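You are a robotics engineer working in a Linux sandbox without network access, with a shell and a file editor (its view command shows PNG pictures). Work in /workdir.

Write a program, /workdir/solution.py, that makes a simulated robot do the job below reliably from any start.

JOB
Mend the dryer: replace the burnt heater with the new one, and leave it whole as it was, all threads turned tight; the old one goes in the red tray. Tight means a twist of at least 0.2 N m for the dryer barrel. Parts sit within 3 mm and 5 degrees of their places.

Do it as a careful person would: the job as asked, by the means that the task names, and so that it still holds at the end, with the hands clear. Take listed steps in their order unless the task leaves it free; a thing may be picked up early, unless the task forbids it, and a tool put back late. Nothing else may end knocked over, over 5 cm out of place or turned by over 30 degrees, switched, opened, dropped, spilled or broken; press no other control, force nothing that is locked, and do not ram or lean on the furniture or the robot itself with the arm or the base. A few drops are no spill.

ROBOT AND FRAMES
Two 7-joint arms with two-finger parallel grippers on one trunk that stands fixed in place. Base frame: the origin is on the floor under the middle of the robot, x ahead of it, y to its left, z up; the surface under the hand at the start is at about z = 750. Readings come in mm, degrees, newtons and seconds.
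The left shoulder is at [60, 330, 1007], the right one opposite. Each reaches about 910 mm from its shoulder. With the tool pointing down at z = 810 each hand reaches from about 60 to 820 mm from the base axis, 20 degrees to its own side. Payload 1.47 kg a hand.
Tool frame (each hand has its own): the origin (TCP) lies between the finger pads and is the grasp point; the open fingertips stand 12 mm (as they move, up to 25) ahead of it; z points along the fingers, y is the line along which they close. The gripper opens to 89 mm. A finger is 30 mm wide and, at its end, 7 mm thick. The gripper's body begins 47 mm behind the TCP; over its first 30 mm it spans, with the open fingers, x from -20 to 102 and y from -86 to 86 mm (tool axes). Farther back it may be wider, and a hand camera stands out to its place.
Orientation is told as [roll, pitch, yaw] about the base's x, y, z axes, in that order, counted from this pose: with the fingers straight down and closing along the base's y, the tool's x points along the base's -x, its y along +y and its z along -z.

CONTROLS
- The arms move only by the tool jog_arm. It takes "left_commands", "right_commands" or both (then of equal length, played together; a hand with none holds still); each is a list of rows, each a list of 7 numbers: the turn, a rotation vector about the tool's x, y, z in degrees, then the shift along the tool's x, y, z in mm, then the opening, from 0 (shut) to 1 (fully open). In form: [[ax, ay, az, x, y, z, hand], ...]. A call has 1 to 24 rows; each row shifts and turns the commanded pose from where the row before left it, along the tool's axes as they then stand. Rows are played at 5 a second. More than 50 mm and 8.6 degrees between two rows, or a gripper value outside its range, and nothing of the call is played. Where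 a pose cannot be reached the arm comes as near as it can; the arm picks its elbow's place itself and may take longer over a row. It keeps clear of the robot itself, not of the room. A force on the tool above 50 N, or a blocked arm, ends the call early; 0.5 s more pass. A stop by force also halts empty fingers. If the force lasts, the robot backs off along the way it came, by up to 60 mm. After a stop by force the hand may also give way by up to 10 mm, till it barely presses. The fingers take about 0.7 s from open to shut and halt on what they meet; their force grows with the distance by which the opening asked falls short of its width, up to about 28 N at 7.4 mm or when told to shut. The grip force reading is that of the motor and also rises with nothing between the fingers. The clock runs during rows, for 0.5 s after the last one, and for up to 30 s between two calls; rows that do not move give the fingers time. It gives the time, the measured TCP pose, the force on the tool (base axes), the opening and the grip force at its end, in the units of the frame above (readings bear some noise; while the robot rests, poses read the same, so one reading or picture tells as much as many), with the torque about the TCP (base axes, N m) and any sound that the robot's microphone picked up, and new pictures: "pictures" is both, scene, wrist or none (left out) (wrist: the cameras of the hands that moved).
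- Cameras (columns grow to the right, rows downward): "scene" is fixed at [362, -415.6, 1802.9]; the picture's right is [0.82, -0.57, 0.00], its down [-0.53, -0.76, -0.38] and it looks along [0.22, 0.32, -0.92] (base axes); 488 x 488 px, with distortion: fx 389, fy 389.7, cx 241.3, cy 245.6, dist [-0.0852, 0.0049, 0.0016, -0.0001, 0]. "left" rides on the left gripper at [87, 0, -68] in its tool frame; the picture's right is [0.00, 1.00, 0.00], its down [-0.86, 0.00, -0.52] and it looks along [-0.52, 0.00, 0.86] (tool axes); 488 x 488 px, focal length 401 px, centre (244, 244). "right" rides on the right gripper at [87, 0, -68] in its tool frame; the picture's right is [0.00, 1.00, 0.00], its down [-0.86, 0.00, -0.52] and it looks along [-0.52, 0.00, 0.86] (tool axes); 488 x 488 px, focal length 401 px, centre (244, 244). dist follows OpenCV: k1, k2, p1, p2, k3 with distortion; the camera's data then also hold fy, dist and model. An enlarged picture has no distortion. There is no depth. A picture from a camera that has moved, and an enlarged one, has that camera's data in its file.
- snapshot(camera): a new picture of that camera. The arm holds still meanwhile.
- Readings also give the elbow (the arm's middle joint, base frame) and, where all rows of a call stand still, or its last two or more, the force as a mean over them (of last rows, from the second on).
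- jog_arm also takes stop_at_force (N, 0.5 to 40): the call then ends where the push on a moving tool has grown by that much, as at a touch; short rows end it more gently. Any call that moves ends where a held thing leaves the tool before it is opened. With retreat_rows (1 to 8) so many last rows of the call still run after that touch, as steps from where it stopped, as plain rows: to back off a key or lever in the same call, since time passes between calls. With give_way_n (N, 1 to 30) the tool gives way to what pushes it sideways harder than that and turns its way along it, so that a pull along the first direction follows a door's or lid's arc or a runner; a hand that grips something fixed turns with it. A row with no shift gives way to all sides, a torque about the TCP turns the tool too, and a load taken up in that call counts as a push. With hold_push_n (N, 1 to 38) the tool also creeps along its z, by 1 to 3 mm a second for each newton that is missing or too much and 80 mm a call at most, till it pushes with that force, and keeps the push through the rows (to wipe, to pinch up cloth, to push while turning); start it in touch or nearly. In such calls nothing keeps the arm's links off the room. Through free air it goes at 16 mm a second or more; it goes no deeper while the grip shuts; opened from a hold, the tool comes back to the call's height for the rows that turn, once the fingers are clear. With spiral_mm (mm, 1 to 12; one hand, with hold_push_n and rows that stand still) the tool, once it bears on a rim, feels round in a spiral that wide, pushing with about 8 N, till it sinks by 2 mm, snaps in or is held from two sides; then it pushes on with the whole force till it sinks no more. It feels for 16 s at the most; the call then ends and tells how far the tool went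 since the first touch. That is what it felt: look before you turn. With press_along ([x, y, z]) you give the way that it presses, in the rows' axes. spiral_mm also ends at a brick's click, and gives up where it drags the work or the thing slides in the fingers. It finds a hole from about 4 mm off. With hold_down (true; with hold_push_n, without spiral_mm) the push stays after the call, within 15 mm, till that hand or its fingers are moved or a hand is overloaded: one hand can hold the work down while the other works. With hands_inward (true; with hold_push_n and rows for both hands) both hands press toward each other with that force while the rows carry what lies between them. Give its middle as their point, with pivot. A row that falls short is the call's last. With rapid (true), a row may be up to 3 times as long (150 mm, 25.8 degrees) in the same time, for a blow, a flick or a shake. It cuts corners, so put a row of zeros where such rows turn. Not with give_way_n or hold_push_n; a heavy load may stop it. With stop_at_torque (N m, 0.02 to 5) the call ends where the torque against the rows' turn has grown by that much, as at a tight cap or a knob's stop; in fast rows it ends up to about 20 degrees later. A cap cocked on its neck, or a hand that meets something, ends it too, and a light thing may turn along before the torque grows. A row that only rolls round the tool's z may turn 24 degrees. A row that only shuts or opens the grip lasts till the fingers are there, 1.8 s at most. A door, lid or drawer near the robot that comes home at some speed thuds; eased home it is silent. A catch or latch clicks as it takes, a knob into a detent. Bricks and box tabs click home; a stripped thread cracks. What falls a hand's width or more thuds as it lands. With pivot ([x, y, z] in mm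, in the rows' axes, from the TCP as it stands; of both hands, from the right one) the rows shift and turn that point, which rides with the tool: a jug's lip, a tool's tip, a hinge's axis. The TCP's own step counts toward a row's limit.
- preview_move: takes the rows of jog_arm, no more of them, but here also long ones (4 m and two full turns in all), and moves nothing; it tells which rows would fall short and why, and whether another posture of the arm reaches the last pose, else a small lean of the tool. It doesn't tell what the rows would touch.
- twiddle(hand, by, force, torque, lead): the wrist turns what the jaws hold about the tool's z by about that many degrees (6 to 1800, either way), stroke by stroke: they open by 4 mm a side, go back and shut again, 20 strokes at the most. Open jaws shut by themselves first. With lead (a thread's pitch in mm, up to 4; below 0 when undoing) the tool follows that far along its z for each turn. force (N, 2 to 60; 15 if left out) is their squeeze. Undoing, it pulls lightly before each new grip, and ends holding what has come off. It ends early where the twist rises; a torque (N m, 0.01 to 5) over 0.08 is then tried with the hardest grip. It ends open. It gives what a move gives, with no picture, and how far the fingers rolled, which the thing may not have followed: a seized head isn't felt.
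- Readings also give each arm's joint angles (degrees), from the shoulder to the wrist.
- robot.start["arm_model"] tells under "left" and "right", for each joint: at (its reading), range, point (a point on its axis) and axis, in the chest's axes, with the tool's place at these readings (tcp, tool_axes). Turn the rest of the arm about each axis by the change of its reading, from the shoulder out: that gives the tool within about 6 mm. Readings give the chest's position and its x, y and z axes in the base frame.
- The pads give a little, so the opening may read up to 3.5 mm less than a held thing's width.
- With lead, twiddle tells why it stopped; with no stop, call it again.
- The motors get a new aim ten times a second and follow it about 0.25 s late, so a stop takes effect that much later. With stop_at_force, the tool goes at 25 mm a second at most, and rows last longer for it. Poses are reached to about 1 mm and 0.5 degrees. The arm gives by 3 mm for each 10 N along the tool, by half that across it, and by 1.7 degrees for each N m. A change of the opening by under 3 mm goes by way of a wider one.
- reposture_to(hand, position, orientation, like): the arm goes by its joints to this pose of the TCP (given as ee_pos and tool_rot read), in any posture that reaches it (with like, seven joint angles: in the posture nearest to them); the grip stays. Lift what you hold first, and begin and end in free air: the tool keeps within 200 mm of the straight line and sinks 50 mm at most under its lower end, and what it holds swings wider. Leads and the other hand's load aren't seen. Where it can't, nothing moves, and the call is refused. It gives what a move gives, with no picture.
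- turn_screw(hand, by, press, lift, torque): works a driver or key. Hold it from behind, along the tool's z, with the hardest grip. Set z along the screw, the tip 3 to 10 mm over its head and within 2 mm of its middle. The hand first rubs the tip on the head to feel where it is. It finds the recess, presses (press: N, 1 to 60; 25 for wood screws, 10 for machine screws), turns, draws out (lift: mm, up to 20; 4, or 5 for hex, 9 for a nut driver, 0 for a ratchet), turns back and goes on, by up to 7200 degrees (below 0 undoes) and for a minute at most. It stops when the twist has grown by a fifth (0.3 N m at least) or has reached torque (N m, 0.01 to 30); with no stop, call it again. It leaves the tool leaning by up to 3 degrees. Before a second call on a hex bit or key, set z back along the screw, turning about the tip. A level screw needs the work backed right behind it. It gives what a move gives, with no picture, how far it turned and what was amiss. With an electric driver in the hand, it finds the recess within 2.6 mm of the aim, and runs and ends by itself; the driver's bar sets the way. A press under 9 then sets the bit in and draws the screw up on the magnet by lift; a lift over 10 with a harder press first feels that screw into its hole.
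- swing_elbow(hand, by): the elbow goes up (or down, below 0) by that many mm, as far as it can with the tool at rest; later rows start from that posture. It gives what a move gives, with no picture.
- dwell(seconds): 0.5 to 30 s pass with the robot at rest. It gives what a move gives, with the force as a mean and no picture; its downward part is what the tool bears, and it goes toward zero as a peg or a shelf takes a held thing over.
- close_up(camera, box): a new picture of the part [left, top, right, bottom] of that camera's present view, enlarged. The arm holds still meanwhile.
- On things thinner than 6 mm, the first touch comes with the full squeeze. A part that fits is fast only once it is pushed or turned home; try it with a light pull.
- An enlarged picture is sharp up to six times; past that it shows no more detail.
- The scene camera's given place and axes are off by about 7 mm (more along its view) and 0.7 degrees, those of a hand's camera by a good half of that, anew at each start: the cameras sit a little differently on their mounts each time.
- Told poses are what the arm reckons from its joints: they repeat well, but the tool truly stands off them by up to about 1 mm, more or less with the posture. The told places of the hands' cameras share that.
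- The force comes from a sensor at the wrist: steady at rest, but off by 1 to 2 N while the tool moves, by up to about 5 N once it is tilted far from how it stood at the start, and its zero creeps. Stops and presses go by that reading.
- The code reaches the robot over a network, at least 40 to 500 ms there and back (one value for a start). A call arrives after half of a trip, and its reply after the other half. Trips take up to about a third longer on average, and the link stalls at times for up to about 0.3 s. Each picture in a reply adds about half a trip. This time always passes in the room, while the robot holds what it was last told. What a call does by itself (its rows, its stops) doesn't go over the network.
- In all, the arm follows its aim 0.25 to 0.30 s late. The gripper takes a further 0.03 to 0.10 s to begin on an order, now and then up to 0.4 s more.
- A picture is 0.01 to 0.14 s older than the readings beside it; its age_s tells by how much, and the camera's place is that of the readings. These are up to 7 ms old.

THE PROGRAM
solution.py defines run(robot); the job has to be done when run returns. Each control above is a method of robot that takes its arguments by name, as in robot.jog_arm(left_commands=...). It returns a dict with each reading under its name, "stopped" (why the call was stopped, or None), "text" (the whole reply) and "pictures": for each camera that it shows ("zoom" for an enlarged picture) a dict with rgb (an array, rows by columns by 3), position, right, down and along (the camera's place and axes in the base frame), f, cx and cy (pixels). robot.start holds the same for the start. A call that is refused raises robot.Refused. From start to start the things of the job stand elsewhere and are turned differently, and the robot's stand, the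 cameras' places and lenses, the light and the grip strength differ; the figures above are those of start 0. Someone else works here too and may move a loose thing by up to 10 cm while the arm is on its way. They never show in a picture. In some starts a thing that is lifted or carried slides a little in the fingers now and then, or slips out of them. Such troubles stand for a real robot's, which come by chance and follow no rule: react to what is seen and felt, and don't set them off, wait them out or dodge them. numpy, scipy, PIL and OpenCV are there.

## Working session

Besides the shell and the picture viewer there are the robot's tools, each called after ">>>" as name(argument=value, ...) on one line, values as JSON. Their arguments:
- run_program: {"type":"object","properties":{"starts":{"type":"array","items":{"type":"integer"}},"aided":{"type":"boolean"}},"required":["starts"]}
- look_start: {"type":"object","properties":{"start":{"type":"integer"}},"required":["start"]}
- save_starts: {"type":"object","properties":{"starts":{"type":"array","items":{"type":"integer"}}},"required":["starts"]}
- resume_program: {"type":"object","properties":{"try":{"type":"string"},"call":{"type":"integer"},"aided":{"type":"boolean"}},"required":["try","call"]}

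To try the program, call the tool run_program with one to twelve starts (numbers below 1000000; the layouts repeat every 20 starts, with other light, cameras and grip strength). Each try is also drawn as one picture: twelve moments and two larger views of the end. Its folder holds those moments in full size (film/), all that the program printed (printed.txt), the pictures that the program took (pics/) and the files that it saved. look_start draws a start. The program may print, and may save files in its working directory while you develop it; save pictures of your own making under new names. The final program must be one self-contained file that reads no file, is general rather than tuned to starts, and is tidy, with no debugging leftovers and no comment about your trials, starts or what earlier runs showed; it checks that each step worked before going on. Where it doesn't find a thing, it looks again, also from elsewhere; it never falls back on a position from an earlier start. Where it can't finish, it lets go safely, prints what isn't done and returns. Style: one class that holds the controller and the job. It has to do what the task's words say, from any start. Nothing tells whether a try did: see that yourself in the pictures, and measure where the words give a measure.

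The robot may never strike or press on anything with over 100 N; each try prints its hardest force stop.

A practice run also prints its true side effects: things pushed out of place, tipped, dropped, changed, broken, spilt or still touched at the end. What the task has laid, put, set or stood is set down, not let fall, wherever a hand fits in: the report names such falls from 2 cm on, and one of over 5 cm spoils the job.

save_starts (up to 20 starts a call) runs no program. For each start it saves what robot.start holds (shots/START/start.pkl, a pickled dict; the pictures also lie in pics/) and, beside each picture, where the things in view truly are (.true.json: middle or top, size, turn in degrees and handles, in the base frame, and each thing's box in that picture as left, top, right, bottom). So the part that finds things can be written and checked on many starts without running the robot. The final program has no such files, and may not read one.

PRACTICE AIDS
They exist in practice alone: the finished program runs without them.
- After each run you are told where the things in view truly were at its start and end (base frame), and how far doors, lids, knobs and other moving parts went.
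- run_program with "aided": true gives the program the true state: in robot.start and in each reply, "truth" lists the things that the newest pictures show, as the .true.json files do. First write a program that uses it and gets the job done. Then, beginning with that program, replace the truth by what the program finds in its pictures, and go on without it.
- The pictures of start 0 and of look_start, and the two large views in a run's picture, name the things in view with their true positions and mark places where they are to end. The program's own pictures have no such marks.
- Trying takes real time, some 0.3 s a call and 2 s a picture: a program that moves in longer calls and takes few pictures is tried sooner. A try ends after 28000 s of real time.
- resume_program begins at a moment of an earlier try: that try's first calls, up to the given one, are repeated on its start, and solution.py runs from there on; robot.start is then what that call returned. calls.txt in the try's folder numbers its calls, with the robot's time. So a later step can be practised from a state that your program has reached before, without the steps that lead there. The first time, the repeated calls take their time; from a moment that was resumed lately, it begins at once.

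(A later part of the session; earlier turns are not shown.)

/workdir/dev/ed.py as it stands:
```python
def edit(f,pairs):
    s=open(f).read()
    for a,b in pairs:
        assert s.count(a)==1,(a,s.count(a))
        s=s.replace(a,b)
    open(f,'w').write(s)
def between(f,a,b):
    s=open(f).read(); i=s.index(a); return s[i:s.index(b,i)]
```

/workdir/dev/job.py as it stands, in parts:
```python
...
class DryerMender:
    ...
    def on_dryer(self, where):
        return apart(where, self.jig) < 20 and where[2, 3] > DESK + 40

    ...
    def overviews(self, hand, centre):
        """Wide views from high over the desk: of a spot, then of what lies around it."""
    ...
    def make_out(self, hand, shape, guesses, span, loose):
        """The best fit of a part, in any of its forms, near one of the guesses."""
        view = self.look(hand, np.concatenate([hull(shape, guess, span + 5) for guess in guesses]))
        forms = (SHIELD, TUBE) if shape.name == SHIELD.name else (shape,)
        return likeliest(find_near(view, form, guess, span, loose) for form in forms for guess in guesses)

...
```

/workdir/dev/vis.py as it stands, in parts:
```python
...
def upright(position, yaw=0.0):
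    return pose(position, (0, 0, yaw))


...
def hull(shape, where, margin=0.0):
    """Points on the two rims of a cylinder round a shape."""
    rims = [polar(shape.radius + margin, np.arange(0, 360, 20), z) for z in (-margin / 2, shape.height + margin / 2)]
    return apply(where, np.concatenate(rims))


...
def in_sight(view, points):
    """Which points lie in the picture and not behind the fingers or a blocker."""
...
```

```bash
cd /workdir/dev; cat vis.py; cat hook.py; cat build.sh
```

```text
import cv2
import numpy as np
from scipy.spatial.transform import Rotation
from types import SimpleNamespace

DESK, FAR = 750.0, 900.0
SIZE = 488
OPEN = 89.0
REACHES = (2.0, 1.5, 1.0, 0.6, 0.4, 0.3)


# ---------------------------------------------------------------- geometry

def pose(position=(0, 0, 0), turn=(0, 0, 0)):
    """4 x 4 pose from a position (mm) and a rotation vector (degrees)."""
    matrix = np.eye(4)
    matrix[:3, :3] = Rotation.from_rotvec(turn, degrees=True).as_matrix()
    matrix[:3, 3] = position
    return matrix


def upright(position, yaw=0.0):
    return pose(position, (0, 0, yaw))


def shifted(matrix, by):
    return pose(by) @ matrix


def apply(matrix, points):
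    return np.asarray(points, float) @ matrix[:3, :3].T + matrix[:3, 3]


def turn_of(matrix):
    return Rotation.from_matrix(matrix[:3, :3]).as_rotvec(degrees=True)


def yaw_of(matrix):
    return np.degrees(np.arctan2(matrix[1, 0] - matrix[0, 1], matrix[0, 0] + matrix[1, 1]))


def tilt_of(matrix):
    return np.degrees(np.arccos(np.clip(matrix[2, 2], -1, 1)))


def wrap(angle, period):
    return (angle + period / 2) % period - period / 2


def apart(first, second):
    """Level distance between two poses."""
    return np.linalg.norm(first[:2, 3] - second[:2, 3])


def unit(vectors):
    return vectors / np.maximum(np.linalg.norm(vectors, axis=-1, keepdims=True), 1e-9)


def polar(radius, degrees, z):
    angle = np.radians(degrees)
    return np.stack(np.broadcast_arrays(radius * np.cos(angle), radius * np.sin(angle), z), -1)


# ------------------------------------------------------------------ vision

def make_shape(name, profile=(), rings=(), edges=(), ridges=(), period=None, bare=(), key=None, **facts):
    """A thing as the cameras see it; z runs up its axis from its foot.

    profile: (r, z) of its outside as a solid of revolution; rings: (r, z) of
    circular edges; edges: straight edges; ridges: thin bright lines; period:
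    the turn after which it looks the same (None if round); bare: profile
    segments that hide things but have no clean outline; key: the shape of its
    top, which looks much the same when it leans.
    """
    return SimpleNamespace(name=name, profile=np.array(profile, float).reshape(-1, 2), rings=rings,
                           edges=edges, ridges=ridges, period=period, bare=bare, key=key,
                           radius=max([r for r, _ in [*profile, *rings]], default=90.0),
                           height=max([z for _, z in [*profile, *rings]] + [end[2] for _, end in [*edges, *ridges]]),
                           **facts)


def hull(shape, where, margin=0.0):
    """Points on the two rims of a cylinder round a shape."""
    rims = [polar(shape.radius + margin, np.arange(0, 360, 20), z) for z in (-margin / 2, shape.height + margin / 2)]
    return apply(where, np.concatenate(rims))


def middle_of(shape, where):
    return apply(where, (0, 0, shape.height / 2))


def lying(shape):
    """The pose of a part that lies on its side on the desk."""
    shoulder = shape.profile[shape.profile[:, 1] > shape.height / 2, 0].max()
    return pose((0, 0, DESK + shape.radius), (0, 90 + np.degrees((shape.radius - shoulder) / shape.height), 0))


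def lies(where):
    return tilt_of(where) > 45


def told_camera(picture):
    axes = np.column_stack([picture["right"], picture["down"], picture["along"]])
    return pose(picture["position"], turn_of(axes))


def make_view(picture, mount, hand, opening):
    """A hand camera's picture with all that is needed to project into it."""
    told = told_camera(picture)
    rgb = cv2.GaussianBlur(np.asarray(picture["rgb"], np.float32), (0, 0), 1.0)
    rgb *= 110.0 / max(np.percentile(rgb, 80), 20.0)
    return SimpleNamespace(rgb=rgb, told=told, camera=told @ mount, hand=hand, opening=opening, blockers=[],
                           f=picture["f"], centre=np.array([picture["cx"], picture["cy"]]) - 0.5)


def project(view, points, camera=None):
    """Pixels and depths of base-frame points."""
    camera = view.camera if camera is None else camera
    local = (points - camera[:3, 3]) @ camera[:3, :3]
    depth = np.maximum(local[..., 2], 1.0)
    return view.centre + view.f * local[..., :2] / depth[..., None], depth


def onto_plane(view, pixels, z):
    """Where the rays through these pixels meet the level plane at height z."""
    flat = (np.asarray(pixels, float) - view.centre) / view.f
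    rays = np.concatenate([flat, np.ones_like(flat[..., :1])], -1) @ view.camera[:3, :3].T
    return view.camera[:3, 3] + rays * ((z - view.camera[2, 3]) / rays[..., 2:])


def inside_solid(shape, points):
    if not len(shape.profile):
        return np.zeros(points.shape[:-1], bool)
    radius = np.interp(points[..., 2], shape.profile[:, 1], shape.profile[:, 0], left=0, right=0)
    return np.hypot(points[..., 0], points[..., 1]) < radius - 0.1


def in_sight(view, points):
    """Which points lie in the picture and not behind the fingers or a blocker."""
    pixels, depth = project(view, points)
    seen = (depth > 20) & np.all((pixels > 4) & (pixels < SIZE - 5), -1)
    eye = view.camera[:3, 3]
    reach = np.minimum(np.linalg.norm(points - eye, axis=1), 220.0)[:, None] * np.linspace(0.3, 1, 40)
    rays = eye + unit(points - eye)[:, None] * reach[..., None]
    for shape, where in view.blockers:
        seen &= ~inside_solid(shape, apply(np.linalg.inv(where), rays) * [0.97, 0.97, 1]).any(1)
    local = apply(np.linalg.inv(view.hand), rays)
    side = np.abs(local[..., 1]) - view.opening / 2
    tips = 14 + 13 * np.sqrt(max(0.0, 1 - (view.opening / OPEN) ** 2))
    finger = (np.abs(local[..., 0]) < 17) & (side > -0.5) & (side < 30) & (local[..., 2] > -tips)
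    return seen & ~finger.any(1)


def outline(view, shape, where, spacing):
    """Visible points of a shape's edges.

    Gives their places and tangents in the shape's frame, which of them are
    ridges, and the share of the outline that nothing else hides.
    """
    eye = apply(np.linalg.inv(where), view.camera[:3, 3])
    lines = [(a, b, False) for a, b in shape.edges] + [(a, b, True) for a, b in shape.ridges]
    for index, ((r0, z0), (r1, z1)) in enumerate(zip(shape.profile, shape.profile[1:])):
        if z1 - z0 > 2 and index not in shape.bare:
            cosine = (r0 + (r1 - r0) * (eye[2] - z0) / (z1 - z0)) / max(np.hypot(*eye[:2]), 1e-6)
            for side in (-1, 1) if abs(cosine) < 1 else ():
                angle = np.degrees(np.arctan2(eye[1], eye[0]) + side * np.arccos(cosine))
                lines.append((polar(r0, angle, z0), polar(r1, angle, z1), False))
    points, tangents, ridge = [], [], []
    for start, end, flag in lines:
        span = np.subtract(end, start)
        count = max(1, round(np.linalg.norm(span) / spacing))
        points.append(start + span * (np.arange(count)[:, None] + 0.5) / count)
        tangents.append(np.tile(unit(span), (count, 1)))
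        ridge += [flag] * count
    for radius, z in shape.rings:
        angles = np.linspace(0, 360, round(2 * np.pi * radius / spacing), endpoint=False)
        points.append(polar(radius, angles, z))
        tangents.append(polar(1.0, angles + 90, 0.0))
        ridge += [False] * len(angles)
    points, tangents, ridge = np.concatenate(points), np.concatenate(tangents), np.array(ridge)
    rays = points[:, None] + unit(eye - points)[:, None] * np.geomspace(1.0, 130.0, 24)[:, None]
    facing = ~inside_solid(shape, rays).any(1)
    seen = facing & in_sight(view, apply(where, points))
    return points[seen], tangents[seen], ridge[seen], seen.sum() / max(facing.sum(), 1)


def image_lines(view, where, points, tangents):
    """Pixels, unit normals and pixels per mm of outline points."""
    pixels, depth = project(view, apply(where, points))
    along = unit(project(view, apply(where, points + 0.1 * tangents))[0] - pixels)
    return pixels, along[:, ::-1] * [1, -1], view.f / depth


def sample(image, pixels):
    grid = np.asarray(pixels, np.float32)
    return cv2.remap(image, grid[..., 0], grid[..., 1], cv2.INTER_LINEAR, borderMode=cv2.BORDER_REPLICATE)


def find_edges(view, pixels, normals, ridge, scale, reach):
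    """For each point, the offset (px) along its normal of the likeliest edge, and that edge's strength."""
    sigma = np.maximum(reach * scale, 1.2)[:, None]
    half = int(min(2.5 * sigma.max(), 60)) + 6
    steps = np.arange(-half, half + 1, dtype=float)
    strip = pixels[:, None] + normals[:, None] * steps[:, None]
    sideways = (normals[:, ::-1] * [1, -1])[:, None] * 1.5
    colour = sum(sample(view.rgb, strip + k * sideways) for k in (-1, 0, 1)) / 3
    response = np.linalg.norm(np.gradient(colour, axis=1), axis=2)
    if ridge.any():
        blue = colour[ridge, :, 2]
        width = max(0.5 * np.median(scale), 0.7)
        blue = cv2.GaussianBlur(blue, (2 * int(3 * width) + 1, 1), width)
        response[ridge] = np.maximum(-np.gradient(np.gradient(blue, axis=1), axis=1), 0) * 3 * width
    before, middle, after = response[:, :-2], response[:, 1:-1], response[:, 2:]
    strength = middle ** 2 / (middle ** 2 + 3.0 ** 2) * ((middle >= before) & (middle > after))
    merit = strength * middle ** 0.3 * np.exp(-0.5 * (steps[1:-1] / sigma) ** 2)
    best = np.arange(len(pixels)), merit.argmax(1)
    bend = np.minimum(before[best] - 2 * middle[best] + after[best], -1e-6)
    return steps[1:-1][best[1]] + np.clip(0.5 * (before[best] - after[best]) / bend, -1, 1), strength[best]


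def moved(where, change, pivot=0.0):
    """The pose shifted by change[:3] and turned by change[3:] (base axes) about a point on its axis."""
    point = apply(where, (0, 0, pivot))
    return pose(point + change[:3], change[3:]) @ pose(-point) @ where


def fit(views, shape, where, freedom, reaches=REACHES, visible=0.8, mount=None):
    """Draw a shape's pose onto the edges in the views.

    freedom: how far each of x, y, z (mm) and the turns about them (degrees) may
    be off. With a mount, the camera's seat on the hand is fitted as well.
    Returns shape, pose, support (share of the outline that lies on edges) and mount.
    """
    spread = np.concatenate([freedom, [3, 3, 3, 0.4, 0.4, 0.4] if mount is not None else np.zeros(6)])
    free = np.flatnonzero(spread)
    state = np.zeros(12)

    def camera(view, values):
        return view.camera if mount is None else view.told @ mount @ pose(values[6:9], values[9:])

    for reach in reaches:
        now, matches, shares = moved(where, state[:6]), [], []
        for view in views:
            seen = SimpleNamespace(**{**vars(view), "camera": camera(view, state)})
            points, tangents, ridge, share = outline(seen, shape, now, 1.5)
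            shares.append(share)
            if len(points):
                pixels, normals, scale = image_lines(seen, now, points, tangents)
                offset, strength = find_edges(seen, pixels, normals, ridge, scale, reach)
                matches.append((view, points, pixels + normals * offset[:, None], normals, scale, strength))
        if sum(len(match[1]) for match in matches) < 20:
            return SimpleNamespace(shape=shape, pose=where, support=0.0, mount=mount)

        def misses(values):
            at = moved(where, values[:6])
            return np.concatenate([((project(view, apply(at, points), camera(view, values))[0] - edge) * normals).sum(1) / scale
                                   for view, points, edge, normals, scale, _ in matches])

        strength = np.concatenate([match[5] for match in matches])
        pixel = 1 / np.concatenate([match[4] for match in matches])
        for _ in range(3):
            miss = misses(state)
            slope = np.column_stack([(misses(state + 0.01 * np.eye(12)[k]) - miss) / 0.01 for k in free])
            weight = 6.0 * strength / (1 + (miss / np.maximum(0.7 * reach, 0.5 * pixel)) ** 2) ** 2
            prior = 1 / spread[free] ** 2
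            state[free] -= np.linalg.solve(slope.T @ (slope * weight[:, None]) + np.diag(prior),
                                           slope.T @ (weight * miss) + prior * state[free])
    support = np.mean(strength * (np.abs(misses(state)) < np.maximum(0.4, pixel))) * min(1.0, np.mean(shares) / visible)
    return SimpleNamespace(shape=shape, pose=moved(where, state[:6]), support=float(support),
                           mount=None if mount is None else mount @ pose(state[6:9], state[9:]))


def direction_field(view, blur):
    """Edge directions as doubled-angle vectors; their length nears 1 on any clear edge."""
    gx, gy = (cv2.Sobel(view.rgb, cv2.CV_32F, *order) / 8 for order in ((1, 0), (0, 1)))
    xx, yy, xy = (cv2.GaussianBlur(product.sum(2), (0, 0), 0.8) for product in (gx * gx, gy * gy, gx * gy))
    field = np.dstack([xx - yy, 2 * xy]) / (xx + yy + 4.0 ** 2)[..., None]
    return cv2.GaussianBlur(field, (0, 0), blur)


def edge_scores(view, field, shape, where, poses, spacing=3.0):
    """How well each of the poses, all near `where`, lays the shape's outline on edges."""
    points, tangents = outline(view, shape, where, spacing)[:2]
    if len(points) < 20:
        return np.zeros(len(poses))
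    normals = image_lines(view, where, points, tangents)[1]
    doubled = np.column_stack([normals[:, 0] ** 2 - normals[:, 1] ** 2, 2 * normals[:, 0] * normals[:, 1]])
    pixels = project(view, np.einsum("kij,nj->kni", poses[:, :3, :3], points) + poses[:, None, :3, 3])[0]
    return (sample(field, pixels) * doubled).sum((1, 2)) / np.sqrt(len(points)) * np.sqrt(spacing)


def sweep(view, shape, around, span, count, turns=(0.0,), grain=1.2):
    """The likeliest poses of a shape moved level by up to `span` mm from `around` and turned by `turns`."""
    scale = view.f / max(project(view, middle_of(shape, around))[1], 100.0)
    step = max(grain / scale, grain / 1.5)
    field = direction_field(view, 0.65 * step * scale)
    blocks = int(np.ceil(span / (12 * step)))
    width = 2.0 * span / blocks
    ticks = np.arange(-width / 2, width / 2, step)
    grid = np.stack(np.meshgrid(ticks, ticks, [0.0]), -1).reshape(-1, 3)
    found = []
    for i, j in np.ndindex(blocks, blocks):
        block = shifted(around, [(i + 0.5) * width - span, (j + 0.5) * width - span, 0])
        pixel = project(view, middle_of(shape, block))[0]
        for turn in turns if blocks == 1 or np.all(np.abs(pixel - SIZE / 2) < 0.55 * SIZE) else ():
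            where = moved(block, np.array([0, 0, 0, 0, 0, turn]), shape.height / 2)
            poses = np.repeat(where[None], len(grid), 0)
            poses[:, :3, 3] += grid
            scores = edge_scores(view, field, shape, where, poses)
            found.append((scores.max(), poses[scores.argmax()]))
    best = []
    for _, where in sorted(found, key=lambda item: -item[0]):
        if len(best) < count and all(np.abs(where - other).max() > 3 * step for other in best):
            best.append(where)
    return best


def best_of(view, shape, poses, count=1):
    """Of these poses, those whose outline lies best on edges."""
    scale = view.f / max(project(view, poses[0][:3, 3])[1], 100.0)
< truncated lines 321-403 >
...s(view, field, shape, around, poses)
            found.append((scores.max(), poses[scores.argmax()]))
    starts = [where for _, where in sorted(found, key=lambda item: -item[0])[:3]]
    if shape.period == 60:
        starts += [best_spin(view, shape, where) for where in (guess, starts[0])]
    freedom, reaches = [3, 3, 3, 3, 3, 3 if shape.period == 60 else 0], (1.0, 0.8, 0.6, 0.4, 0.3)
    kept, slid = (best_fit(view, shape, poses, freedom, reaches, 0.3) for poses in ([guess], starts))
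    return slid if slid.support > kept.support + 0.06 else kept


def likeness(view, shape):
    """How much each pixel looks like the orange shield, or like a heater's copper or burnt coils."""
    red, green, blue = np.moveaxis(view.rgb, 2, 0)
    orange = np.minimum(red - green, 3 * (green - blue) - (red - green) / 2) / (red + green + blue + 30)
    orange = np.maximum(orange - np.median(orange), 0)
    if shape.name == SHIELD.name:
        return orange ** 2
    light = np.log(view.rgb.max(2) + 10)
    busy = np.linalg.norm(direction_field(view, 0.5), axis=2)
    return busy * (orange if shape is HEATER else np.maximum(np.median(light) - light, 0))


def coloured_spots(view, shape, count):
    """Positions over the desk of the spots that have most of a part's colour."""
    scale = view.f / (view.camera[2, 3] - DESK) * 0.85
    fine, coarse = (cv2.GaussianBlur(likeness(view, shape), (0, 0), blur * scale) for blur in (10, 30))
    merit, spots = fine - coarse, []
    for _ in range(20):
        pixel = cv2.minMaxLoc(merit)[3]
        cv2.circle(merit, pixel, int(45 * scale), -1.0, -1)
        spot = onto_plane(view, pixel, DESK + 22)
        if spot[0] < FAR and in_sight(view, spot + polar(12, np.arange(0, 360, 90), 0)).all():
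            spots.append(spot)
    return spots[:count]


def find_tray(view):
    """Fit the tray to the red patches that are most nearly of its size."""
    redness = view.rgb @ [1, -2, 1] / (view.rgb.sum(2) + 30)
    mask = cv2.morphologyEx((redness > 0.16).astype(np.uint8), cv2.MORPH_OPEN, np.ones((3, 3)))
    patches = []
    for contour in cv2.findContours(mask, cv2.RETR_EXTERNAL, cv2.CHAIN_APPROX_NONE)[0]:
        corners = onto_plane(view, contour[:, 0], DESK + 22)[:, :2].astype(np.float32)
        centre, (length, width), angle = cv2.minAreaRect(corners)
        if length < width:
            length, width, angle = width, length, angle + 90
        if width > 50:
            patches.append((abs(length - 142) + abs(width - 114), upright([*centre, DESK], angle)))
    starts = [where for _, where in sorted(patches, key=lambda item: item[0])[:2]]
    return best_fit(view, TRAY, starts, [5, 5, 0, 0, 0, 5], (5, 4, 3, 2, 1, 0.6))


def rough_poses(view, shape, attitude):
    """The likeliest places of a part in a wide view, given its height and whether it stands or lies."""
    def placed(point):
        return shifted(attitude, (point - middle_of(shape, attitude)) * [1, 1, 0])

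    turns = np.arange(0, 360, 10) if lies(attitude) else (0,)
    if shape is BARREL or shape is GRILLE:
        centre = onto_plane(view, view.centre + (0, -40), attitude[2, 3])
        return sweep(view, shape, placed(centre), 320, 5, turns, 2.2)
    places = [placed(spot) for spot in coloured_spots(view, shape, 3)]
    return [where for place in places for where in sweep(view, shape, place, 24, 2, turns)] if lies(attitude) else places


def flange_is_down(view, seat):
    """Whether the burnt heater's dark flange lies on the light neck of the dryer."""
    toward = view.camera[:3, 3] - seat
    angles = np.degrees(np.arctan2(toward[1], toward[0])) + np.arange(-30, 31, 5)
    flange, neck = (sample(view.rgb, project(view, seat + polar(r, angles, z))[0][None]).mean()
                    for r, z in ((23.5, 2.5), (24.5, -5)))
    return flange < 0.42 * neck


def clutter(view, spots, radius):
    """For each desk spot, the share of the disc round it that is not plain, visible desk."""
    light = np.log(view.rgb + 5)
    change = light - np.median(light[SIZE // 8:SIZE * 5 // 8].reshape(-1, 3), 0)
    tint = np.ptp(change, axis=2)
    foreign = (tint > 0.35) | (np.abs(change.mean(2)) > 0.7) | (np.linalg.norm(direction_field(view, 1.0), axis=2) > 0.45)
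    disc = np.concatenate([polar(r, np.linspace(0, 360, int(r), endpoint=False), 0) for r in np.arange(4, radius, 4)])
    shares = []
    for spot in spots:
        points = spot + disc
        seen = in_sight(view, points[::7]).all()
        shares.append(sample(foreign.astype(np.float32), project(view, points)[0][None]).mean() if seen else 1.0)
    return np.array(shares)


def closed(corners):
    return list(zip(corners, np.roll(corners, -1, 0)))


def rim(half_length, half_width, z, corner=15):
    """The straight sides of a rectangle with round corners."""
    return ([((corner - half_length, s * half_width, z), (half_length - corner, s * half_width, z)) for s in (-1, 1)]
            + [((s * half_length, corner - half_width, z), (s * half_length, half_width - corner, z)) for s in (-1, 1)])


def bars(z):
    return [((4.6 * bar + side, -9, z), (4.6 * bar + side, 9, z)) for bar in range(-2, 3) for side in (-1.07, 1.07)]


def top_rings(*rings):
    return make_shape("top", rings=rings)


# A part's facts: the height of its foot on the dryer, the slack of that height (well under the lowest ledge
# that it can catch on), how far above its foot it is held, and its width there.
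BARREL = make_shape("barrel", [(28.6, 0), (28.6, 82), (27.7, 82.01), (27.7, 95.5), (21.05, 116)],
                    rings=[(28.55, 0), (28.55, 82.2), (21.05, 116), (17.9, 116)],
                    key=top_rings((21.05, 116), (17.9, 116)), seat=DESK + 54, slack=1.5, hold=76, width=57)
# The heat shield with the grille on it, without it, as it shows in the fingers, and the grille alone.
SHIELD = make_shape("heat shield", [(23.6, 0), (23.6, 54.6), (23.4, 54.61), (23.4, 64.7)],
                    rings=[(23.6, 0), (23.5, 54.6), (23.4, 64.7), (17, 64.7)], edges=bars(65), period=180,
                    key=top_rings((23.4, 64.7), (17, 64.7)), seat=DESK + 67, slack=4.5, hold=32, width=48)
TUBE = make_shape("heat shield", [(23.6, 0), (23.6, 54.8)], rings=[(23.6, 0), (23.6, 54.8), (20.6, 54.8)],
                  key=top_rings((23.6, 54.8), (20.6, 54.8)), seat=DESK + 67, slack=4.5, hold=32, width=48)
SLEEVE = make_shape("heat shield", SHIELD.profile, rings=[(23.6, 0), (23.5, 54.6)], bare=(2,))
GRILLE = make_shape("grille", [(20.2, 0), (20.2, 5.8), (23.4, 5.81), (23.4, 15.9)],
                    rings=[(23.4, 5.8), (23.4, 15.9), (17, 15.9)], edges=bars(16.2), period=180, bare=(0,),
                    key=top_rings((23.4, 15.9), (17, 15.9)), seat=DESK + 116, slack=2.0, hold=30, width=47)
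STAR = [(polar(3, a, 48), polar(18.5, a, 48)) for a in range(0, 360, 60)]
FINS = [(polar(19, a, 12), polar(19, a, 47)) for a in range(0, 360, 60)]
HEATER = make_shape("new heater", [(23.5, 0), (23.5, 3), (19.8, 3.01), (19.8, 10), (18, 10.01), (18, 47.9)],
                    rings=[(23.5, 0), (23.5, 3), (19.8, 3), (19.8, 10)], ridges=STAR + FINS, period=60, bare=(2, 4),
                    key=make_shape("top", ridges=STAR, period=60), seat=DESK + 64, slack=5.0, hold=37, width=38)
BURNT = make_shape("burnt heater", HEATER.profile, rings=[(23.5, 0)], edges=STAR + FINS, period=60, bare=(2, 4),
                   key=make_shape("top", edges=STAR, period=60), seat=DESK + 64, slack=5.0, hold=37, width=38)
BODY = make_shape("dryer body", [(33, -45), (33, -17), (24.5, -10), (24.5, -0.01), (9, 0), (9, 12), (7, 14)],
                  rings=[(9, 12), (7, 14)], period=36, bare=(0, 1, 2, 5), seat=DESK + 64,
                  edges=[edge for a in range(0, 360, 36)
                         for edge in closed(polar(16, a, 0) + polar(3.6, np.arange(0, 360, 30), 0))])
TRAY = make_shape("red tray", edges=rim(70, 55, 30) + rim(67, 52, 30), period=180)
JIG = make_shape("jig", edges=closed([(-60, -60, 8), (150, -60, 8), (150, 60, 8), (-60, 60, 8)]), period=360)


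# ======== development logging (not part of the final program)
import sys as _sys, pickle as _pk, traceback as _tb, functools as _ft, time as _time, os as _os, inspect as _insp
_L=open('log.txt','w'); _S=SimpleNamespace(depth=0,n=0,truth={},job=None,view=None,stack=[],fired=0)
try: _START=int(_os.getcwd().split('start')[-1])
except Exception: _START=-1
np.set_printoptions(precision=1,suppress=True,linewidth=200)
def _log(*a): print(' '*_S.depth+' '.join(str(x) for x in a),file=_L,flush=True)
def _f(x):
    if isinstance(x,np.ndarray) and x.shape==(4,4): return '<%s %s>'%(' '.join('%.1f'%v for v in x[:3,3]),' '.join('%.1f'%v for v in [*turn_of(x@upright((0,0,0),-yaw_of(x)))[:2],yaw_of(x)]))
    if isinstance(x,SimpleNamespace):
        if hasattr(x,'support'): return '%s %s sup %.2f'%(_f(getattr(x,'shape',None)),_f(x.pose),x.support)
        if hasattr(x,'sure'): return '%s %s'%(_f(x.shape),_f(x.pose))
        return 'tube' if x is TUBE else 'sleeve' if x is SLEEVE else getattr(x,'name','view')
    if isinstance(x,float): return '%.2f'%x
    if isinstance(x,list): return '[%d]'%len(x)
    if isinstance(x,tuple): return '('+' '.join(_f(v) for v in x)+')'
    return str(x)[:60].replace('\n','')
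# faults: start = 900000 + 1000*code + n ; code -> (part, step on the stack, method on the stack, nth jog in it)
_FAULTS={1:('barrel','take_off','carry_over',1),2:('heat shield','take_off','carry_over',1),3:('burnt heater','discard_burnt_heater','carry_over',1),
 4:('new heater','install','carry_over',1),5:('heat shield','install','carry_over',1),6:('barrel','install','carry_over',1)}
_FAULT=_FAULTS.get((_START-900000)//1000) if _START>=900000 else None
class _R:
    def __init__(s,r): s._r=r; s.start=r.start; s.Refused=r.Refused; s.calls=0; s.k=0
    def __getattr__(s,n):
        fn=getattr(s._r,n)
        def call(**kw):
            if n=='jog_arm':
                h='left' if 'left_commands' in kw else 'right'; held=_S.job.held[h]
                if _FAULT and not _S.fired and held and held.name==_FAULT[0] and _FAULT[1] in _S.stack and _FAULT[2] in _S.stack:
                    s.k+=1
                    if s.k==_FAULT[3]:
                        _S.fired=1; rows=[list(r) for r in kw[h+'_commands']]; m=int((len(rows)-2)*((_START%1000)//100)/10)
                        rows=rows[:m]+[r[:6]+[(held.width+12)/OPEN] for r in rows[m:m+3]]+rows[m+3:]
                        rows=(rows+[[0]*7]*5)[:24]; kw={**kw,h+'_commands':rows}; _log('#### FAULT at row',m)
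            o=fn(**kw); s.calls+=1
            tr=o.get('truth')
            if tr and n in('close_up','snapshot'): _S.truth={t['name']:t for t in (tr['things'] if isinstance(tr,dict) else tr) if 'centre' in t}
            if n=='jog_arm':
                ex=[l[:140] for l in o['text'].split('\n') if not l.startswith(('left_','right_','chest','clock','truth','stopped in row')) and 'allow a turn' not in l and l.strip()]
                _log('.%d t%.0f %s n%d'%(s.calls,o['clock'],h[0],len(kw[h+'_commands'])),*o[h+'_ee_pos'],'|',*o[h+'_tool_rot'],'F',*o[h+'_force'],'M',*o[h+'_moment'],'w',o[h+'_gripper_width'],'J7',round(o[h+'_joint angles'][6]),'STOP '+o['stopped'][:90] if o['stopped'] else '',ex or '')
            if n=='reposture_to':
                h=kw['hand']; _log('.%d t%.0f %s swing'%(s.calls,o['clock'],h[0]),*o[h+'_ee_pos'],'|',*o[h+'_tool_rot'],'J',*o[h+'_joint angles'],'STOP '+o['stopped'][:90] if o['stopped'] else '')
            return o
        return call
_NAMES={'barrel':('dryer barrel',45),'heat shield':('heat shield',27.5),'new heater':('new heater',24),'burnt heater':('burnt heater',24),'grille':('front grille',8)}
def _wrapv(name):
    fn=globals()[name]
    def w(view,shape,*a,**k):
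        _S.depth+=100; t0=_time.process_time()
        try: r=fn(view,shape,*a,**k)
        finally: _S.depth-=100
        e=''
        if _S.depth>=100: return r
        if shape.name in _NAMES and _NAMES[shape.name][0] in _S.truth:
            t=_S.truth[_NAMES[shape.name][0]]; e='err %s ttilt %s tyaw %s'%(apply(r.pose,(0,0,_NAMES[shape.name][1]))-t['centre'],t['tilt'],t['yaw'])
        _log('~',name,'v%d'%getattr(view,'n',-1),_f(r),e,'%.1fs'%(_time.process_time()-t0))
        _pk.dump((getattr(view,'n',-1),name,_f(shape),r.pose,r.support,a),_FITS); _FITS.flush()
        return r
    globals()[name]=w
_FITS=open('fits.pkl','wb'); _VIEWS=open('views.pkl','wb')
for _n in('find_standing','find_held','find_near'):
    if _n in globals(): _wrapv(_n)
_mv=make_view
def make_view(picture,mount,hand,opening):
    v=_mv(picture,mount,hand,opening); _S.n+=1; v.n=_S.n
    _pk.dump((_S.n,{**picture,'rgb':cv2.imencode('.png',picture['rgb'])[1]},mount,hand,opening,_S.truth),_VIEWS); _VIEWS.flush()
    return v
_rp=rough_poses
def rough_poses(view,shape,attitude):
    t0=_time.process_time(); r=_rp(view,shape,attitude); _log('~ rough v%d'%view.n,_f(shape),'lying' if lies(attitude) else 'standing',*[np.round(middle_of(shape,x)[:2]) for x in r],'%.1fs'%(_time.process_time()-t0)); return r
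def _wrap(name):
    fn=getattr(DryerMender,name)
    @_ft.wraps(fn)
    def w(self,*a,**k):
        _S.job=self
        _log('>',name,*map(_f,a),'call',self.robot.calls); _S.depth+=1; _S.stack.append(name)
        try: r=fn(self,*a,**k)
        except Exception as e: _S.depth-=1; _S.stack.pop(); _log('!',name,repr(e)); raise
        _S.depth-=1; _S.stack.pop()
        if name=='calibrate': _log('<',name,_f(self.mount[a[0]]),self.axis)
        elif r is not None and name not in('check_grasp','make_out','inspect'): _log('<',name,_f(r))
        if name=='check_grasp': _log('< grasp',_f(self.grasp[a[0]]))
        return r
    setattr(DryerMender,name,w)
for _n in('survey','find_dryer','take_off','discard_burnt_heater','put_on','fetch','bed_down','withdraw','install','tighten','unscrew','fit_on','feel_ledge','put_aside','set_down','carry_over','shed_burnt_heater','stand_up','pick','close_on','free_spot','check_grasp','calibrate','locate_tray','locate','inspect','note_fallen'):
    if hasattr(DryerMender,_n): _wrap(_n)
# reach tests: start = 800000 + 1000*code + layout ; code 1: right arm short, 2: left arm short; 20*k in the hundreds
if 800000<=_START<900000:
    _ov=DryerMender.overreach; _short={1:'right',2:'left'}[(_START-800000)//1000]
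    def _span(self,hand,where,_s=DryerMender.arm_span):
        s=_s(self,hand,where)
        if hand==_short and self.jig is not None:
            j=_s(self,hand,self.jig); k=722/np.hypot(j[0],j[1]); s=s*[k,k,1]
        return s
    DryerMender.arm_span=_span
def run(robot):
    t=_time.process_time(); _log(_os.getcwd(),'fault',_FAULT)
    try: DryerMender(_R(robot)).run()
    except Exception: _log(_tb.format_exc()); print('CRASH',_tb.format_exc()[-600:])
    _log('cpu',_time.process_time()-t)
#!/bin/bash
cd /workdir/dev; cat vis.py job.py "$@" > ../solution.py; python -c "import ast;ast.parse(open('/workdir/solution.py').read())"; python -m pyflakes ../solution.py 2>/dev/null | head
```

```bash
cd /workdir/dev; sed -n 305,492p job.py
```

```text
        """The best fit of a part, in any of its forms, near one of the guesses."""
        view = self.look(hand, np.concatenate([hull(shape, guess, span + 5) for guess in guesses]))
        forms = (SHIELD, TUBE) if shape.name == SHIELD.name else (shape,)
        return likeliest(find_near(view, form, guess, span, loose) for form in forms for guess in guesses)

    def inspect(self, hand, shape, guess, loose):
        """Measure a part from close above, from several sides if need be; None if it is not near the guess."""
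        fits = []
        for winding in (0, 40, 120, 200):
            place = [*middle_of(shape, guess)[:2], hull(shape, guess)[:, 2].max() + 45]
            viewpoint = self.within_reach(hand, self.work_pose(hand, place, WORK_WINDING + winding))
            while self.clearance(viewpoint, shape, OPEN) < 12:
                viewpoint = self.within_reach(hand, shifted(viewpoint, (0, 0, 10)))
            self.travel(hand, viewpoint)
            found = self.make_out(hand, shape, [guess], 16, loose)
            if found.support < 0.45 and not fits:
                return None
            misses = np.linalg.norm([middle_of(shape, where) for where in [guess] + [other.pose for other in fits]]
                                    - middle_of(shape, found.pose), axis=1)
            if (found.support > 0.68 and misses[0] < 8) or (found.support > 0.55 and (misses[1:] < 2.5).any()):
                return found
            fits.append(found)
            guess = likeliest(fits).pose
        return None

    def sightings(self, hand, shape, centre):
        """Look round from high up for a part: on the dryer, standing on the desk, or lying there."""
        others = [middle_of(thing.shape, thing.pose) for name, thing in self.things.items() if name != shape.name]
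        for wide in self.overviews(hand, centre):
            below = max(hull(thing.shape, thing.pose)[:, 2].max() for name, thing in self.things.items()
                        if name != shape.name and self.on_dryer(thing.pose))
            perches = [upright([*self.axis, z]) for z in np.arange(shape.seat, below + 6, 6)]
            fits = [self.make_out(hand, shape, perches, 24, False)] if in_sight(wide, hull(shape, perches[0])).all() else []
            for attitude in [upright((0, 0, DESK + 3))] + [lying(shape)] * (shape is not GRILLE):
                if likeliest(fits).support < 0.7:
                    fits += [self.make_out(hand, shape, [where], 30, True) for where in rough_poses(wide, shape, attitude)
                             if np.linalg.norm(others - middle_of(shape, where), axis=1).min() > 25]
            yield from sorted((found for found in fits if found.support > 0.55), key=lambda found: -found.support)[:2]

    def locate(self, hand, shape):
        """Measure a part where it was last seen; if it is not there, look for it with either hand."""
        known = self.things[shape.name]
        found = self.inspect(hand, known.shape, known.pose, not self.seated(known)) if known.sure else None
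        if found is None:
            inspected = (self.inspect(either, rough.shape, rough.pose, True) for either in (hand, OTHER[hand])
                         for rough in self.sightings(either, known.shape, known.pose[:3, 3]))
            found = next(filter(None, inspected), None)
        if found is None:
            raise RuntimeError(f"the {shape.name} is nowhere to be seen")
        self.note(found.shape, found.pose)
        if found.shape is SHIELD:
            self.things.pop(GRILLE.name, None)
        if found.shape is TUBE and GRILLE.name not in self.things:
            self.note(GRILLE, upright([*found.pose[:2, 3], DESK]), sure=False)
        return found

    def locate_tray(self, hand, centre):
        for wide in self.overviews(hand, centre):
            found = find_tray(wide)
            if found.support > 0.6:
                self.tray = found.pose
                return
        raise RuntimeError("the red tray is nowhere to be seen")

    def calibrate(self, hand, shape, guess):
        """Find how the camera truly sits on the hand, from views all round a shape on the dryer."""
        views, places = [], []
        for above, winding in ((110, 0), (40, 0), (40, 105), (40, 210)):
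            low = self.work_pose(hand, guess[:3, 3] + (0, 0, shape.height + 40), WORK_WINDING + winding)
            goal = self.raised(hand, self.within_reach(hand, low), shape.seat + shape.height + above)
            if winding:
                self.roll(hand, SIDE[hand] * 105)
            self.travel(hand, goal)
            view = self.look(hand, hull(shape, guess, 25))
            found = likeliest(find_standing(view, shape, shifted(guess, (0, 0, dz)), 20) for dz in (-12, -4, 4, 12))
            if found.support < 0.45:
                raise LookupError(f"the {hand} camera does not make out the {shape.name}")
            views.append(view)
            places.append(found.pose[:3, 3] - (0, 0, shape.seat))
            if len(views) == 1:
                guess = shifted(found.pose, (0, 0, shape.seat - found.pose[2, 3]))
        slopes = np.vstack([np.hstack([-view.told[:3, :3], np.eye(3)[:, :2]]) for view in views])
        rough = np.linalg.lstsq(slopes, np.concatenate(places), rcond=None)[0]
        found = fit(views, shape, upright([*rough[3:], shape.seat], yaw_of(guess)),
                    [2, 2, 0, 0, 0, 2 if shape.period else 0], mount=self.mount[hand] @ pose(rough[:3]))
        if found.support < 0.55:
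            raise LookupError(f"the {hand} camera's views of the {shape.name} do not agree")
        self.mount[hand] = found.mount
        self.axis = found.pose[:2, 3]

    def check_grasp(self, hand):
        """Measure anew how the held part sits in the fingers; gives its pose."""
        shape, guess = self.held[hand], self.held_pose(hand)
        view = self.look(hand, hull(shape, shifted(guess, (0, 0, -8)), 12))
        found = find_held(view, shape, guess)
        grasp = np.linalg.inv(view.hand) @ found.pose
        if found.support < 0.5 or (shape is SHIELD and -grasp[2, 3] > shape.height):
            self.note_fallen(hand)
            raise LookupError(f"the {shape.name} is not safe in the fingers")
        self.grasp[hand] = grasp
        return found.pose

    # ------------------------------------------------------------ planning

    def clearance(self, where, shape, opening):
        """Least distance of the open gripper, and of the way its fingers close, from all but one part."""
        finger = [(y, -TIPS) for y in np.linspace(shape.width / 2, opening / 2 + 8, 4)] + [(opening / 2 + 30, 15)]
        corners = [(x, side * y, z) for x in (-15, 0, 15) for side in (-1, 1) for y, z in finger]
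        corners += [(x, y, 45) for x in (20, -20, -60, -102) for y in (-86, -43, 0, 43, 86)] + [(-125, 0, 50)]
        corners += [(45, y, z) for y in (-45, 0, 45) for z in (100, 150, 200, 250)]
        points, posts = apply(where, corners)[:, None], self.obstacles(shape)
        aside = np.linalg.norm(points[..., :2] - posts[:, :2], axis=2) - posts[:, 2]
        return np.maximum(aside, points[..., 2] - posts[:, 3]).min()

    def best_hand_pose(self, hand, shape, choices):
        """Of hand poses that all serve, the one best for the wrist, the reach and the things seen or felt around."""
        def cost(where):
            winding = self.winding(hand, where)
            room = np.inf if self.on_dryer(where) else self.clearance(where, shape, shape.width + 24)
            snags = sum(apart(where, snag) < 15 and abs(wrap(yaw_of(where) - yaw_of(snag), 180)) < 25 for snag in self.snags)
            return (abs(winding - (SIDEWAYS_WINDING if lies(where) else WORK_WINDING)) + 30 * max(-winding, winding - 275, 0)
                    + 20 * max(15 - room, 0) + 100 * max(self.overreach(hand, where), 0) + 150 * snags)
        return min(choices, key=cost)

    def gape(self, hand, thing, goal):
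        """How wide the fingers can open round a part at this hand pose; 0 if they cannot get there."""
        widths = [width for width in thing.shape.width + np.array([24, 16, 10])
                  if self.on_dryer(goal) or self.clearance(goal, thing.shape, width) > -4]
        return float(max(widths, default=0)) if self.overreach(hand, shifted(goal, (0, 0, 40))) < 2 else 0.0

    def can_take(self, hand, thing):
        return self.gape(hand, thing, self.best_hand_pose(hand, thing.shape, grips(thing))) > 0

    def hand_for(self, shape):
        """The hand that works on the dryer with a part: the one on whose side it is kept, if that reaches."""
        usual, z = ("left", HEATER.seat + 85) if shape is HEATER else ("right", BARREL.seat + 180)
        return min((usual, OTHER[usual]), key=lambda hand: max(self.overreach(hand, upright([*self.jig[:2, 3], z])), 0))

    def free_spot(self, hand, shape, shared=False):
        """A bare place on the desk to stand a part on: on the hand's own side, or else where both hands reach."""
        wish = np.array([self.jig[0, 3] - 85, 0 if shared else self.jig[1, 3] + 250 * SIDE[hand], DESK])
        posts = self.obstacles(BODY)
        spots = [wish + (x, y, 0) for x in range(-45, 121, 15) for y in range(-210, 211, 15)]
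        spots = [spot for spot in spots
                 if (np.linalg.norm(spot[:2] - posts[:, :2], axis=1) - posts[:, 2]).min() > 55
                 and all(self.overreach(user, upright(spot + (0, 0, 230))) < -15 for user in (SIDE if shared else [hand]))
                 and self.clearance(self.work_pose(hand, spot + (0, 0, shape.hold)), shape, shape.width + 24) > 22]
        for wide in self.overviews(hand, wish):
            if self.held[hand]:
                wide.blockers = [(self.held[hand], self.held_pose(hand))]
            shares = clutter(wide, spots, 62)
            if len(spots) and shares.min() < 0.1:
                return min(zip(spots, shares), key=lambda item: np.linalg.norm(item[0] - wish) + 3000 * item[1])[0]
        raise RuntimeError("there is no free place on the desk")

    # ------------------------------------------------------------ handling

    def close_on(self, hand, thing, choices):
        """Lower the open hand over a part, to the best of these hand poses, and grip it."""
        shape, goal = thing.shape, self.best_hand_pose(hand, thing.shape, choices)
        gape = self.gape(hand, thing, goal)
        if not gape:
            raise RuntimeError(f"the {hand} hand cannot get its fingers round the {shape.name}")
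        way = hull(shape, thing.pose)[:, 2].max() + TIPS + 8 - goal[2, 3]
        self.travel(hand, goal @ pose((0, 0, way)))
        self.set_fingers(hand, gape)
        found = None
        if self.move(hand, goal @ pose((0, 0, 3)), 4.0, touch=4):
            self.snags.append(goal)
        else:
            self.settle(hand, goal)
            found = find_held(self.look(hand, hull(shape, thing.pose, 12)), shape, thing.pose)
        if not found or found.support < 0.5 or np.linalg.norm(found.pose[:3, 3] - thing.pose[:3, 3]) > 5:
            self.rise(hand, way + 15)
            raise LookupError(f"the {shape.name} is not between the fingers")
        self.grip(hand, shape, found.pose)

    def fetch(self, hand, shape):
        """Measure a part for a hand; if only the other hand can take it, that first stands it where both reach."""
        other, thing = OTHER[hand], self.things[shape.name]
        if self.can_take(hand, thing) or not self.can_take(other, thing):
            thing = self.locate(hand, shape)
        if not self.can_take(hand, thing) and self.can_take(other, thing):
            spot = self.free_spot(other, shape, shared=True)
            self.pick(other, self.locate(other, shape))
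            self.set_down(other, spot)
            thing = self.locate(hand, shape)
        return thing
```

```bash
cd /workdir/dev; sed -n 316,406p vis.py; cat sm.py; cat lg.sh
```

```text
def best_of(view, shape, poses, count=1):
    """Of these poses, those whose outline lies best on edges."""
    scale = view.f / max(project(view, poses[0][:3, 3])[1], 100.0)
    field = direction_field(view, max(0.7 * scale, 0.8))
    return sorted(poses, key=lambda where: -edge_scores(view, field, shape, where, where[None])[0])[:count]


def steps_of(period, step):
    return np.arange(0, period, step) - period / 2 if period else (0.0,)


def likeliest(fits):
    return max(fits, key=lambda found: found.support, default=SimpleNamespace(pose=np.eye(4), support=0.0))


def best_fit(view, shape, starts, freedom, reaches=REACHES, visible=0.8):
    return likeliest(fit([view], shape, where, freedom, reaches, visible) for where in starts)


def best_spin(view, shape, where):
    """The pose, turned about its own axis to where the shape fits best."""
    return best_of(view, shape, [where @ upright((0, 0, 0), turn) for turn in steps_of(shape.period, 4)])[0]


def find_standing(view, shape, guess, span):
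    """Fit a shape that stands upright within `span` mm of the guess."""
    around = upright(guess[:3, 3], yaw_of(guess))
    if shape.period == 180:
        starts = [best_spin(view, shape, where) for where in sweep(view, shape.key, around, span, 3)]
    else:
        starts = sweep(view, shape.key if shape.ridges else shape, around, span, 3, steps_of(shape.period, 6))
    return best_fit(view, shape, starts, [3, 3, 2, 0, 0, 4 if shape.period else 0])


def find_leaning(view, shape, guess, span):
    """Fit a part that stands near the guess, perhaps with one side on something."""
    key, spin = shape.key, 4 if shape.period else 0
    around = upright(apply(guess, (0, 0, shape.height)) - (0, 0, shape.height), yaw_of(guess))
    tops = sweep(view, key, around, span, 3, steps_of(key.period, 6))
    top = best_fit(view, key, tops, [3, 3, 3, 0, 0, spin if key.period else 0], (1.0, 0.6, 0.4))
    if not top.support:
        return top
    top = top.pose if key.period else best_spin(view, shape, top.pose)
    ray = unit(apply(top, (0, 0, shape.height)) - view.camera[:3, 3])
    leans = [(a, b) for a in range(-21, 22, 3) for b in range(-21, 22, 3) if np.hypot(a, b) < 22]
    poses = [moved(top, np.array([*(ray * depth), a, b, 0]), shape.height) for a, b in leans for depth in (-4, 0, 4)]
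    starts = best_of(view, shape, poses, 5) + [shifted(top, ray * depth) for depth in (-4, 0, 4)]
    freedom, reaches = [3, 3, 4, 5, 5, spin], (1.5, 1.0, 1.0, 0.6, 0.4, 0.3)
    found = best_fit(view, shape, starts + sweep(view, shape, guess, span, 2), freedom, reaches)
    return likeliest([found, fit([view], shape, best_spin(view, shape, found.pose), freedom, reaches)])


def find_lying(view, shape, guess, span):
    """Fit a part that lies on its side near the guess, with either end foremost."""
    starts = []
    for spin in steps_of(shape.period, 15):
        for end in (0, 180):
            starts += sweep(view, shape, guess @ upright((0, 0, 0), spin), span, 2, end + np.arange(-12, 13, 6))
    return best_fit(view, shape, best_of(view, shape, starts, 5) if starts else [], [3, 3, 3, 4, 4, 5])


def find_near(view, shape, guess, span, loose):
    """Fit a shape near the guess; a loose part may lean, or stand on something low."""
    if lies(guess):
        return find_lying(view, shape, guess, span)
    found = find_standing(view, shape, guess, span)
    if loose and (found.support < 0.75 or shape.ridges):
        leaning = find_leaning(view, shape, guess, span)
        if leaning.support > found.support + 0.03:
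            return leaning
    return found


def find_held(view, shape, guess):
    """Fit a part in the fingers, where it may have slid along them or swung about the pads."""
    shape = SLEEVE if shape is SHIELD else shape
    scale = view.f / project(view, guess[:3, 3])[1]
    field = direction_field(view, max(0.7 * scale, 0.8))
    in_hand, found = np.linalg.inv(view.hand) @ guess, []
    for swing in range(-15, 16, 3):
        for slide in range(-18, 48, 6):
            around = view.hand @ pose((0, 0, -slide)) @ pose(turn=(0, swing, 0)) @ in_hand
            offsets = np.stack(np.meshgrid(np.arange(-5, 5.1), [-1, 0, 1], np.arange(-3, 3.0)), -1).reshape(-1, 3)
            poses = np.repeat(around[None], len(offsets), 0)
            poses[:, :3, 3] += offsets @ view.hand[:3, :3].T
            scores = edge_scores(view, field, shape, around, poses)
            found.append((scores.max(), poses[scores.argmax()]))
    starts = [where for _, where in sorted(found, key=lambda item: -item[0])[:3]]
    if shape.period == 60:
"""summary of a run's logs: troubles, slides, fit supports"""
import sys,glob,re
for d in sorted(glob.glob(f'/workdir/runs/{sys.argv[1]}_start*'),key=lambda s:int(s.split('start')[1])):
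    L=open(d+'/log.txt').read().split('\n'); out=[]; last=None; step=''; minsup={}
    for l in L:
        s=l.strip()
        if l.startswith('> '): step=' '.join(s.split()[1:2]+s.split()[3:-2])
        if s.startswith('> close_on'): last=None
        m=re.match(r'< grasp <(\S+) (\S+) (\S+) (\S+) (\S+)',s)
        if m:
            z=float(m[3])
            if last is not None and abs(z-last)>2.5: out.append(f'slide {last-z:.0f} [{step}]')
            last=z
        if s.startswith('####'): out.append('FAULT')
        if l.startswith('! '): out.append(f'[{step}] '+s.split('(',1)[1][:60])
        if s.startswith('> feel_ledge'): out.append('ledge')
        if s.startswith(('> stand_up','> put_aside')): out.append(s.split()[1])
        if 'STOP' in s and 'grew by' not in s and 'grown by' not in s and 'changed by' not in s: out.append('STOP:'+s.split('STOP')[1][:70])
        m=re.match(r'~ find_held \S+ (.*) <.*sup (\S+)',s)
        if m: minsup[m[1][:4]]=min(minsup.get(m[1][:4],1),float(m[2]))
    t=[l for l in L if l.strip().startswith('.')][-1].split()[1]
    print(d.split('/')[-1],t,' '.join(f'{k}{v:.2f}' for k,v in minsup.items()),'|','; '.join(out))
#!/bin/bash
# lg.sh run pattern nlines : log from the first match on, without jogs
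awk -v p="$2" '$0~p{f=1} f' /workdir/runs/$1/log.txt | grep -v "^ *\.[0-9]\|> check_grasp\|> inspect\|> carry\|> close_on\|> pick\|> locate\|> feel_ledge" | cut -c1-150 | head -${3:-30}
```

```bash
cd /workdir/dev; python - <<'E'
from ed import *
edit('job.py',[('''        for wide in self.overviews(hand, centre):
            below = max(hull(thing.shape, thing.pose)[:, 2].max() for name, thing in self.things.items()
                        if name != shape.name and self.on_dryer(thing.pose))
            perches = [upright([*self.axis, z]) for z in np.arange(shape.seat, below + 6, 6)]
            fits = [self.make_out(hand, shape, perches, 24, False)] if in_sight(wide, hull(shape, perches[0])).all() else []
''','''        below = max(hull(thing.shape, thing.pose)[:, 2].max() for name, thing in self.things.items()
                    if name != shape.name and self.on_dryer(thing.pose))
        perches = [upright([*self.axis, z]) for z in np.arange(shape.seat, max(below, shape.seat) + 6, 6)]
        for wide in self.overviews(hand, centre):
            fits = []
            if np.linalg.norm(centre[:2] - self.axis) < 150 and in_sight(wide, hull(shape, perches[0])).all():
                fits.append(self.make_out(hand, shape, perches, 24, False))
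''')])
E
./build.sh hook.py; grep -n "jig\|Dx" /dev/null
```

```text
(no output)
```

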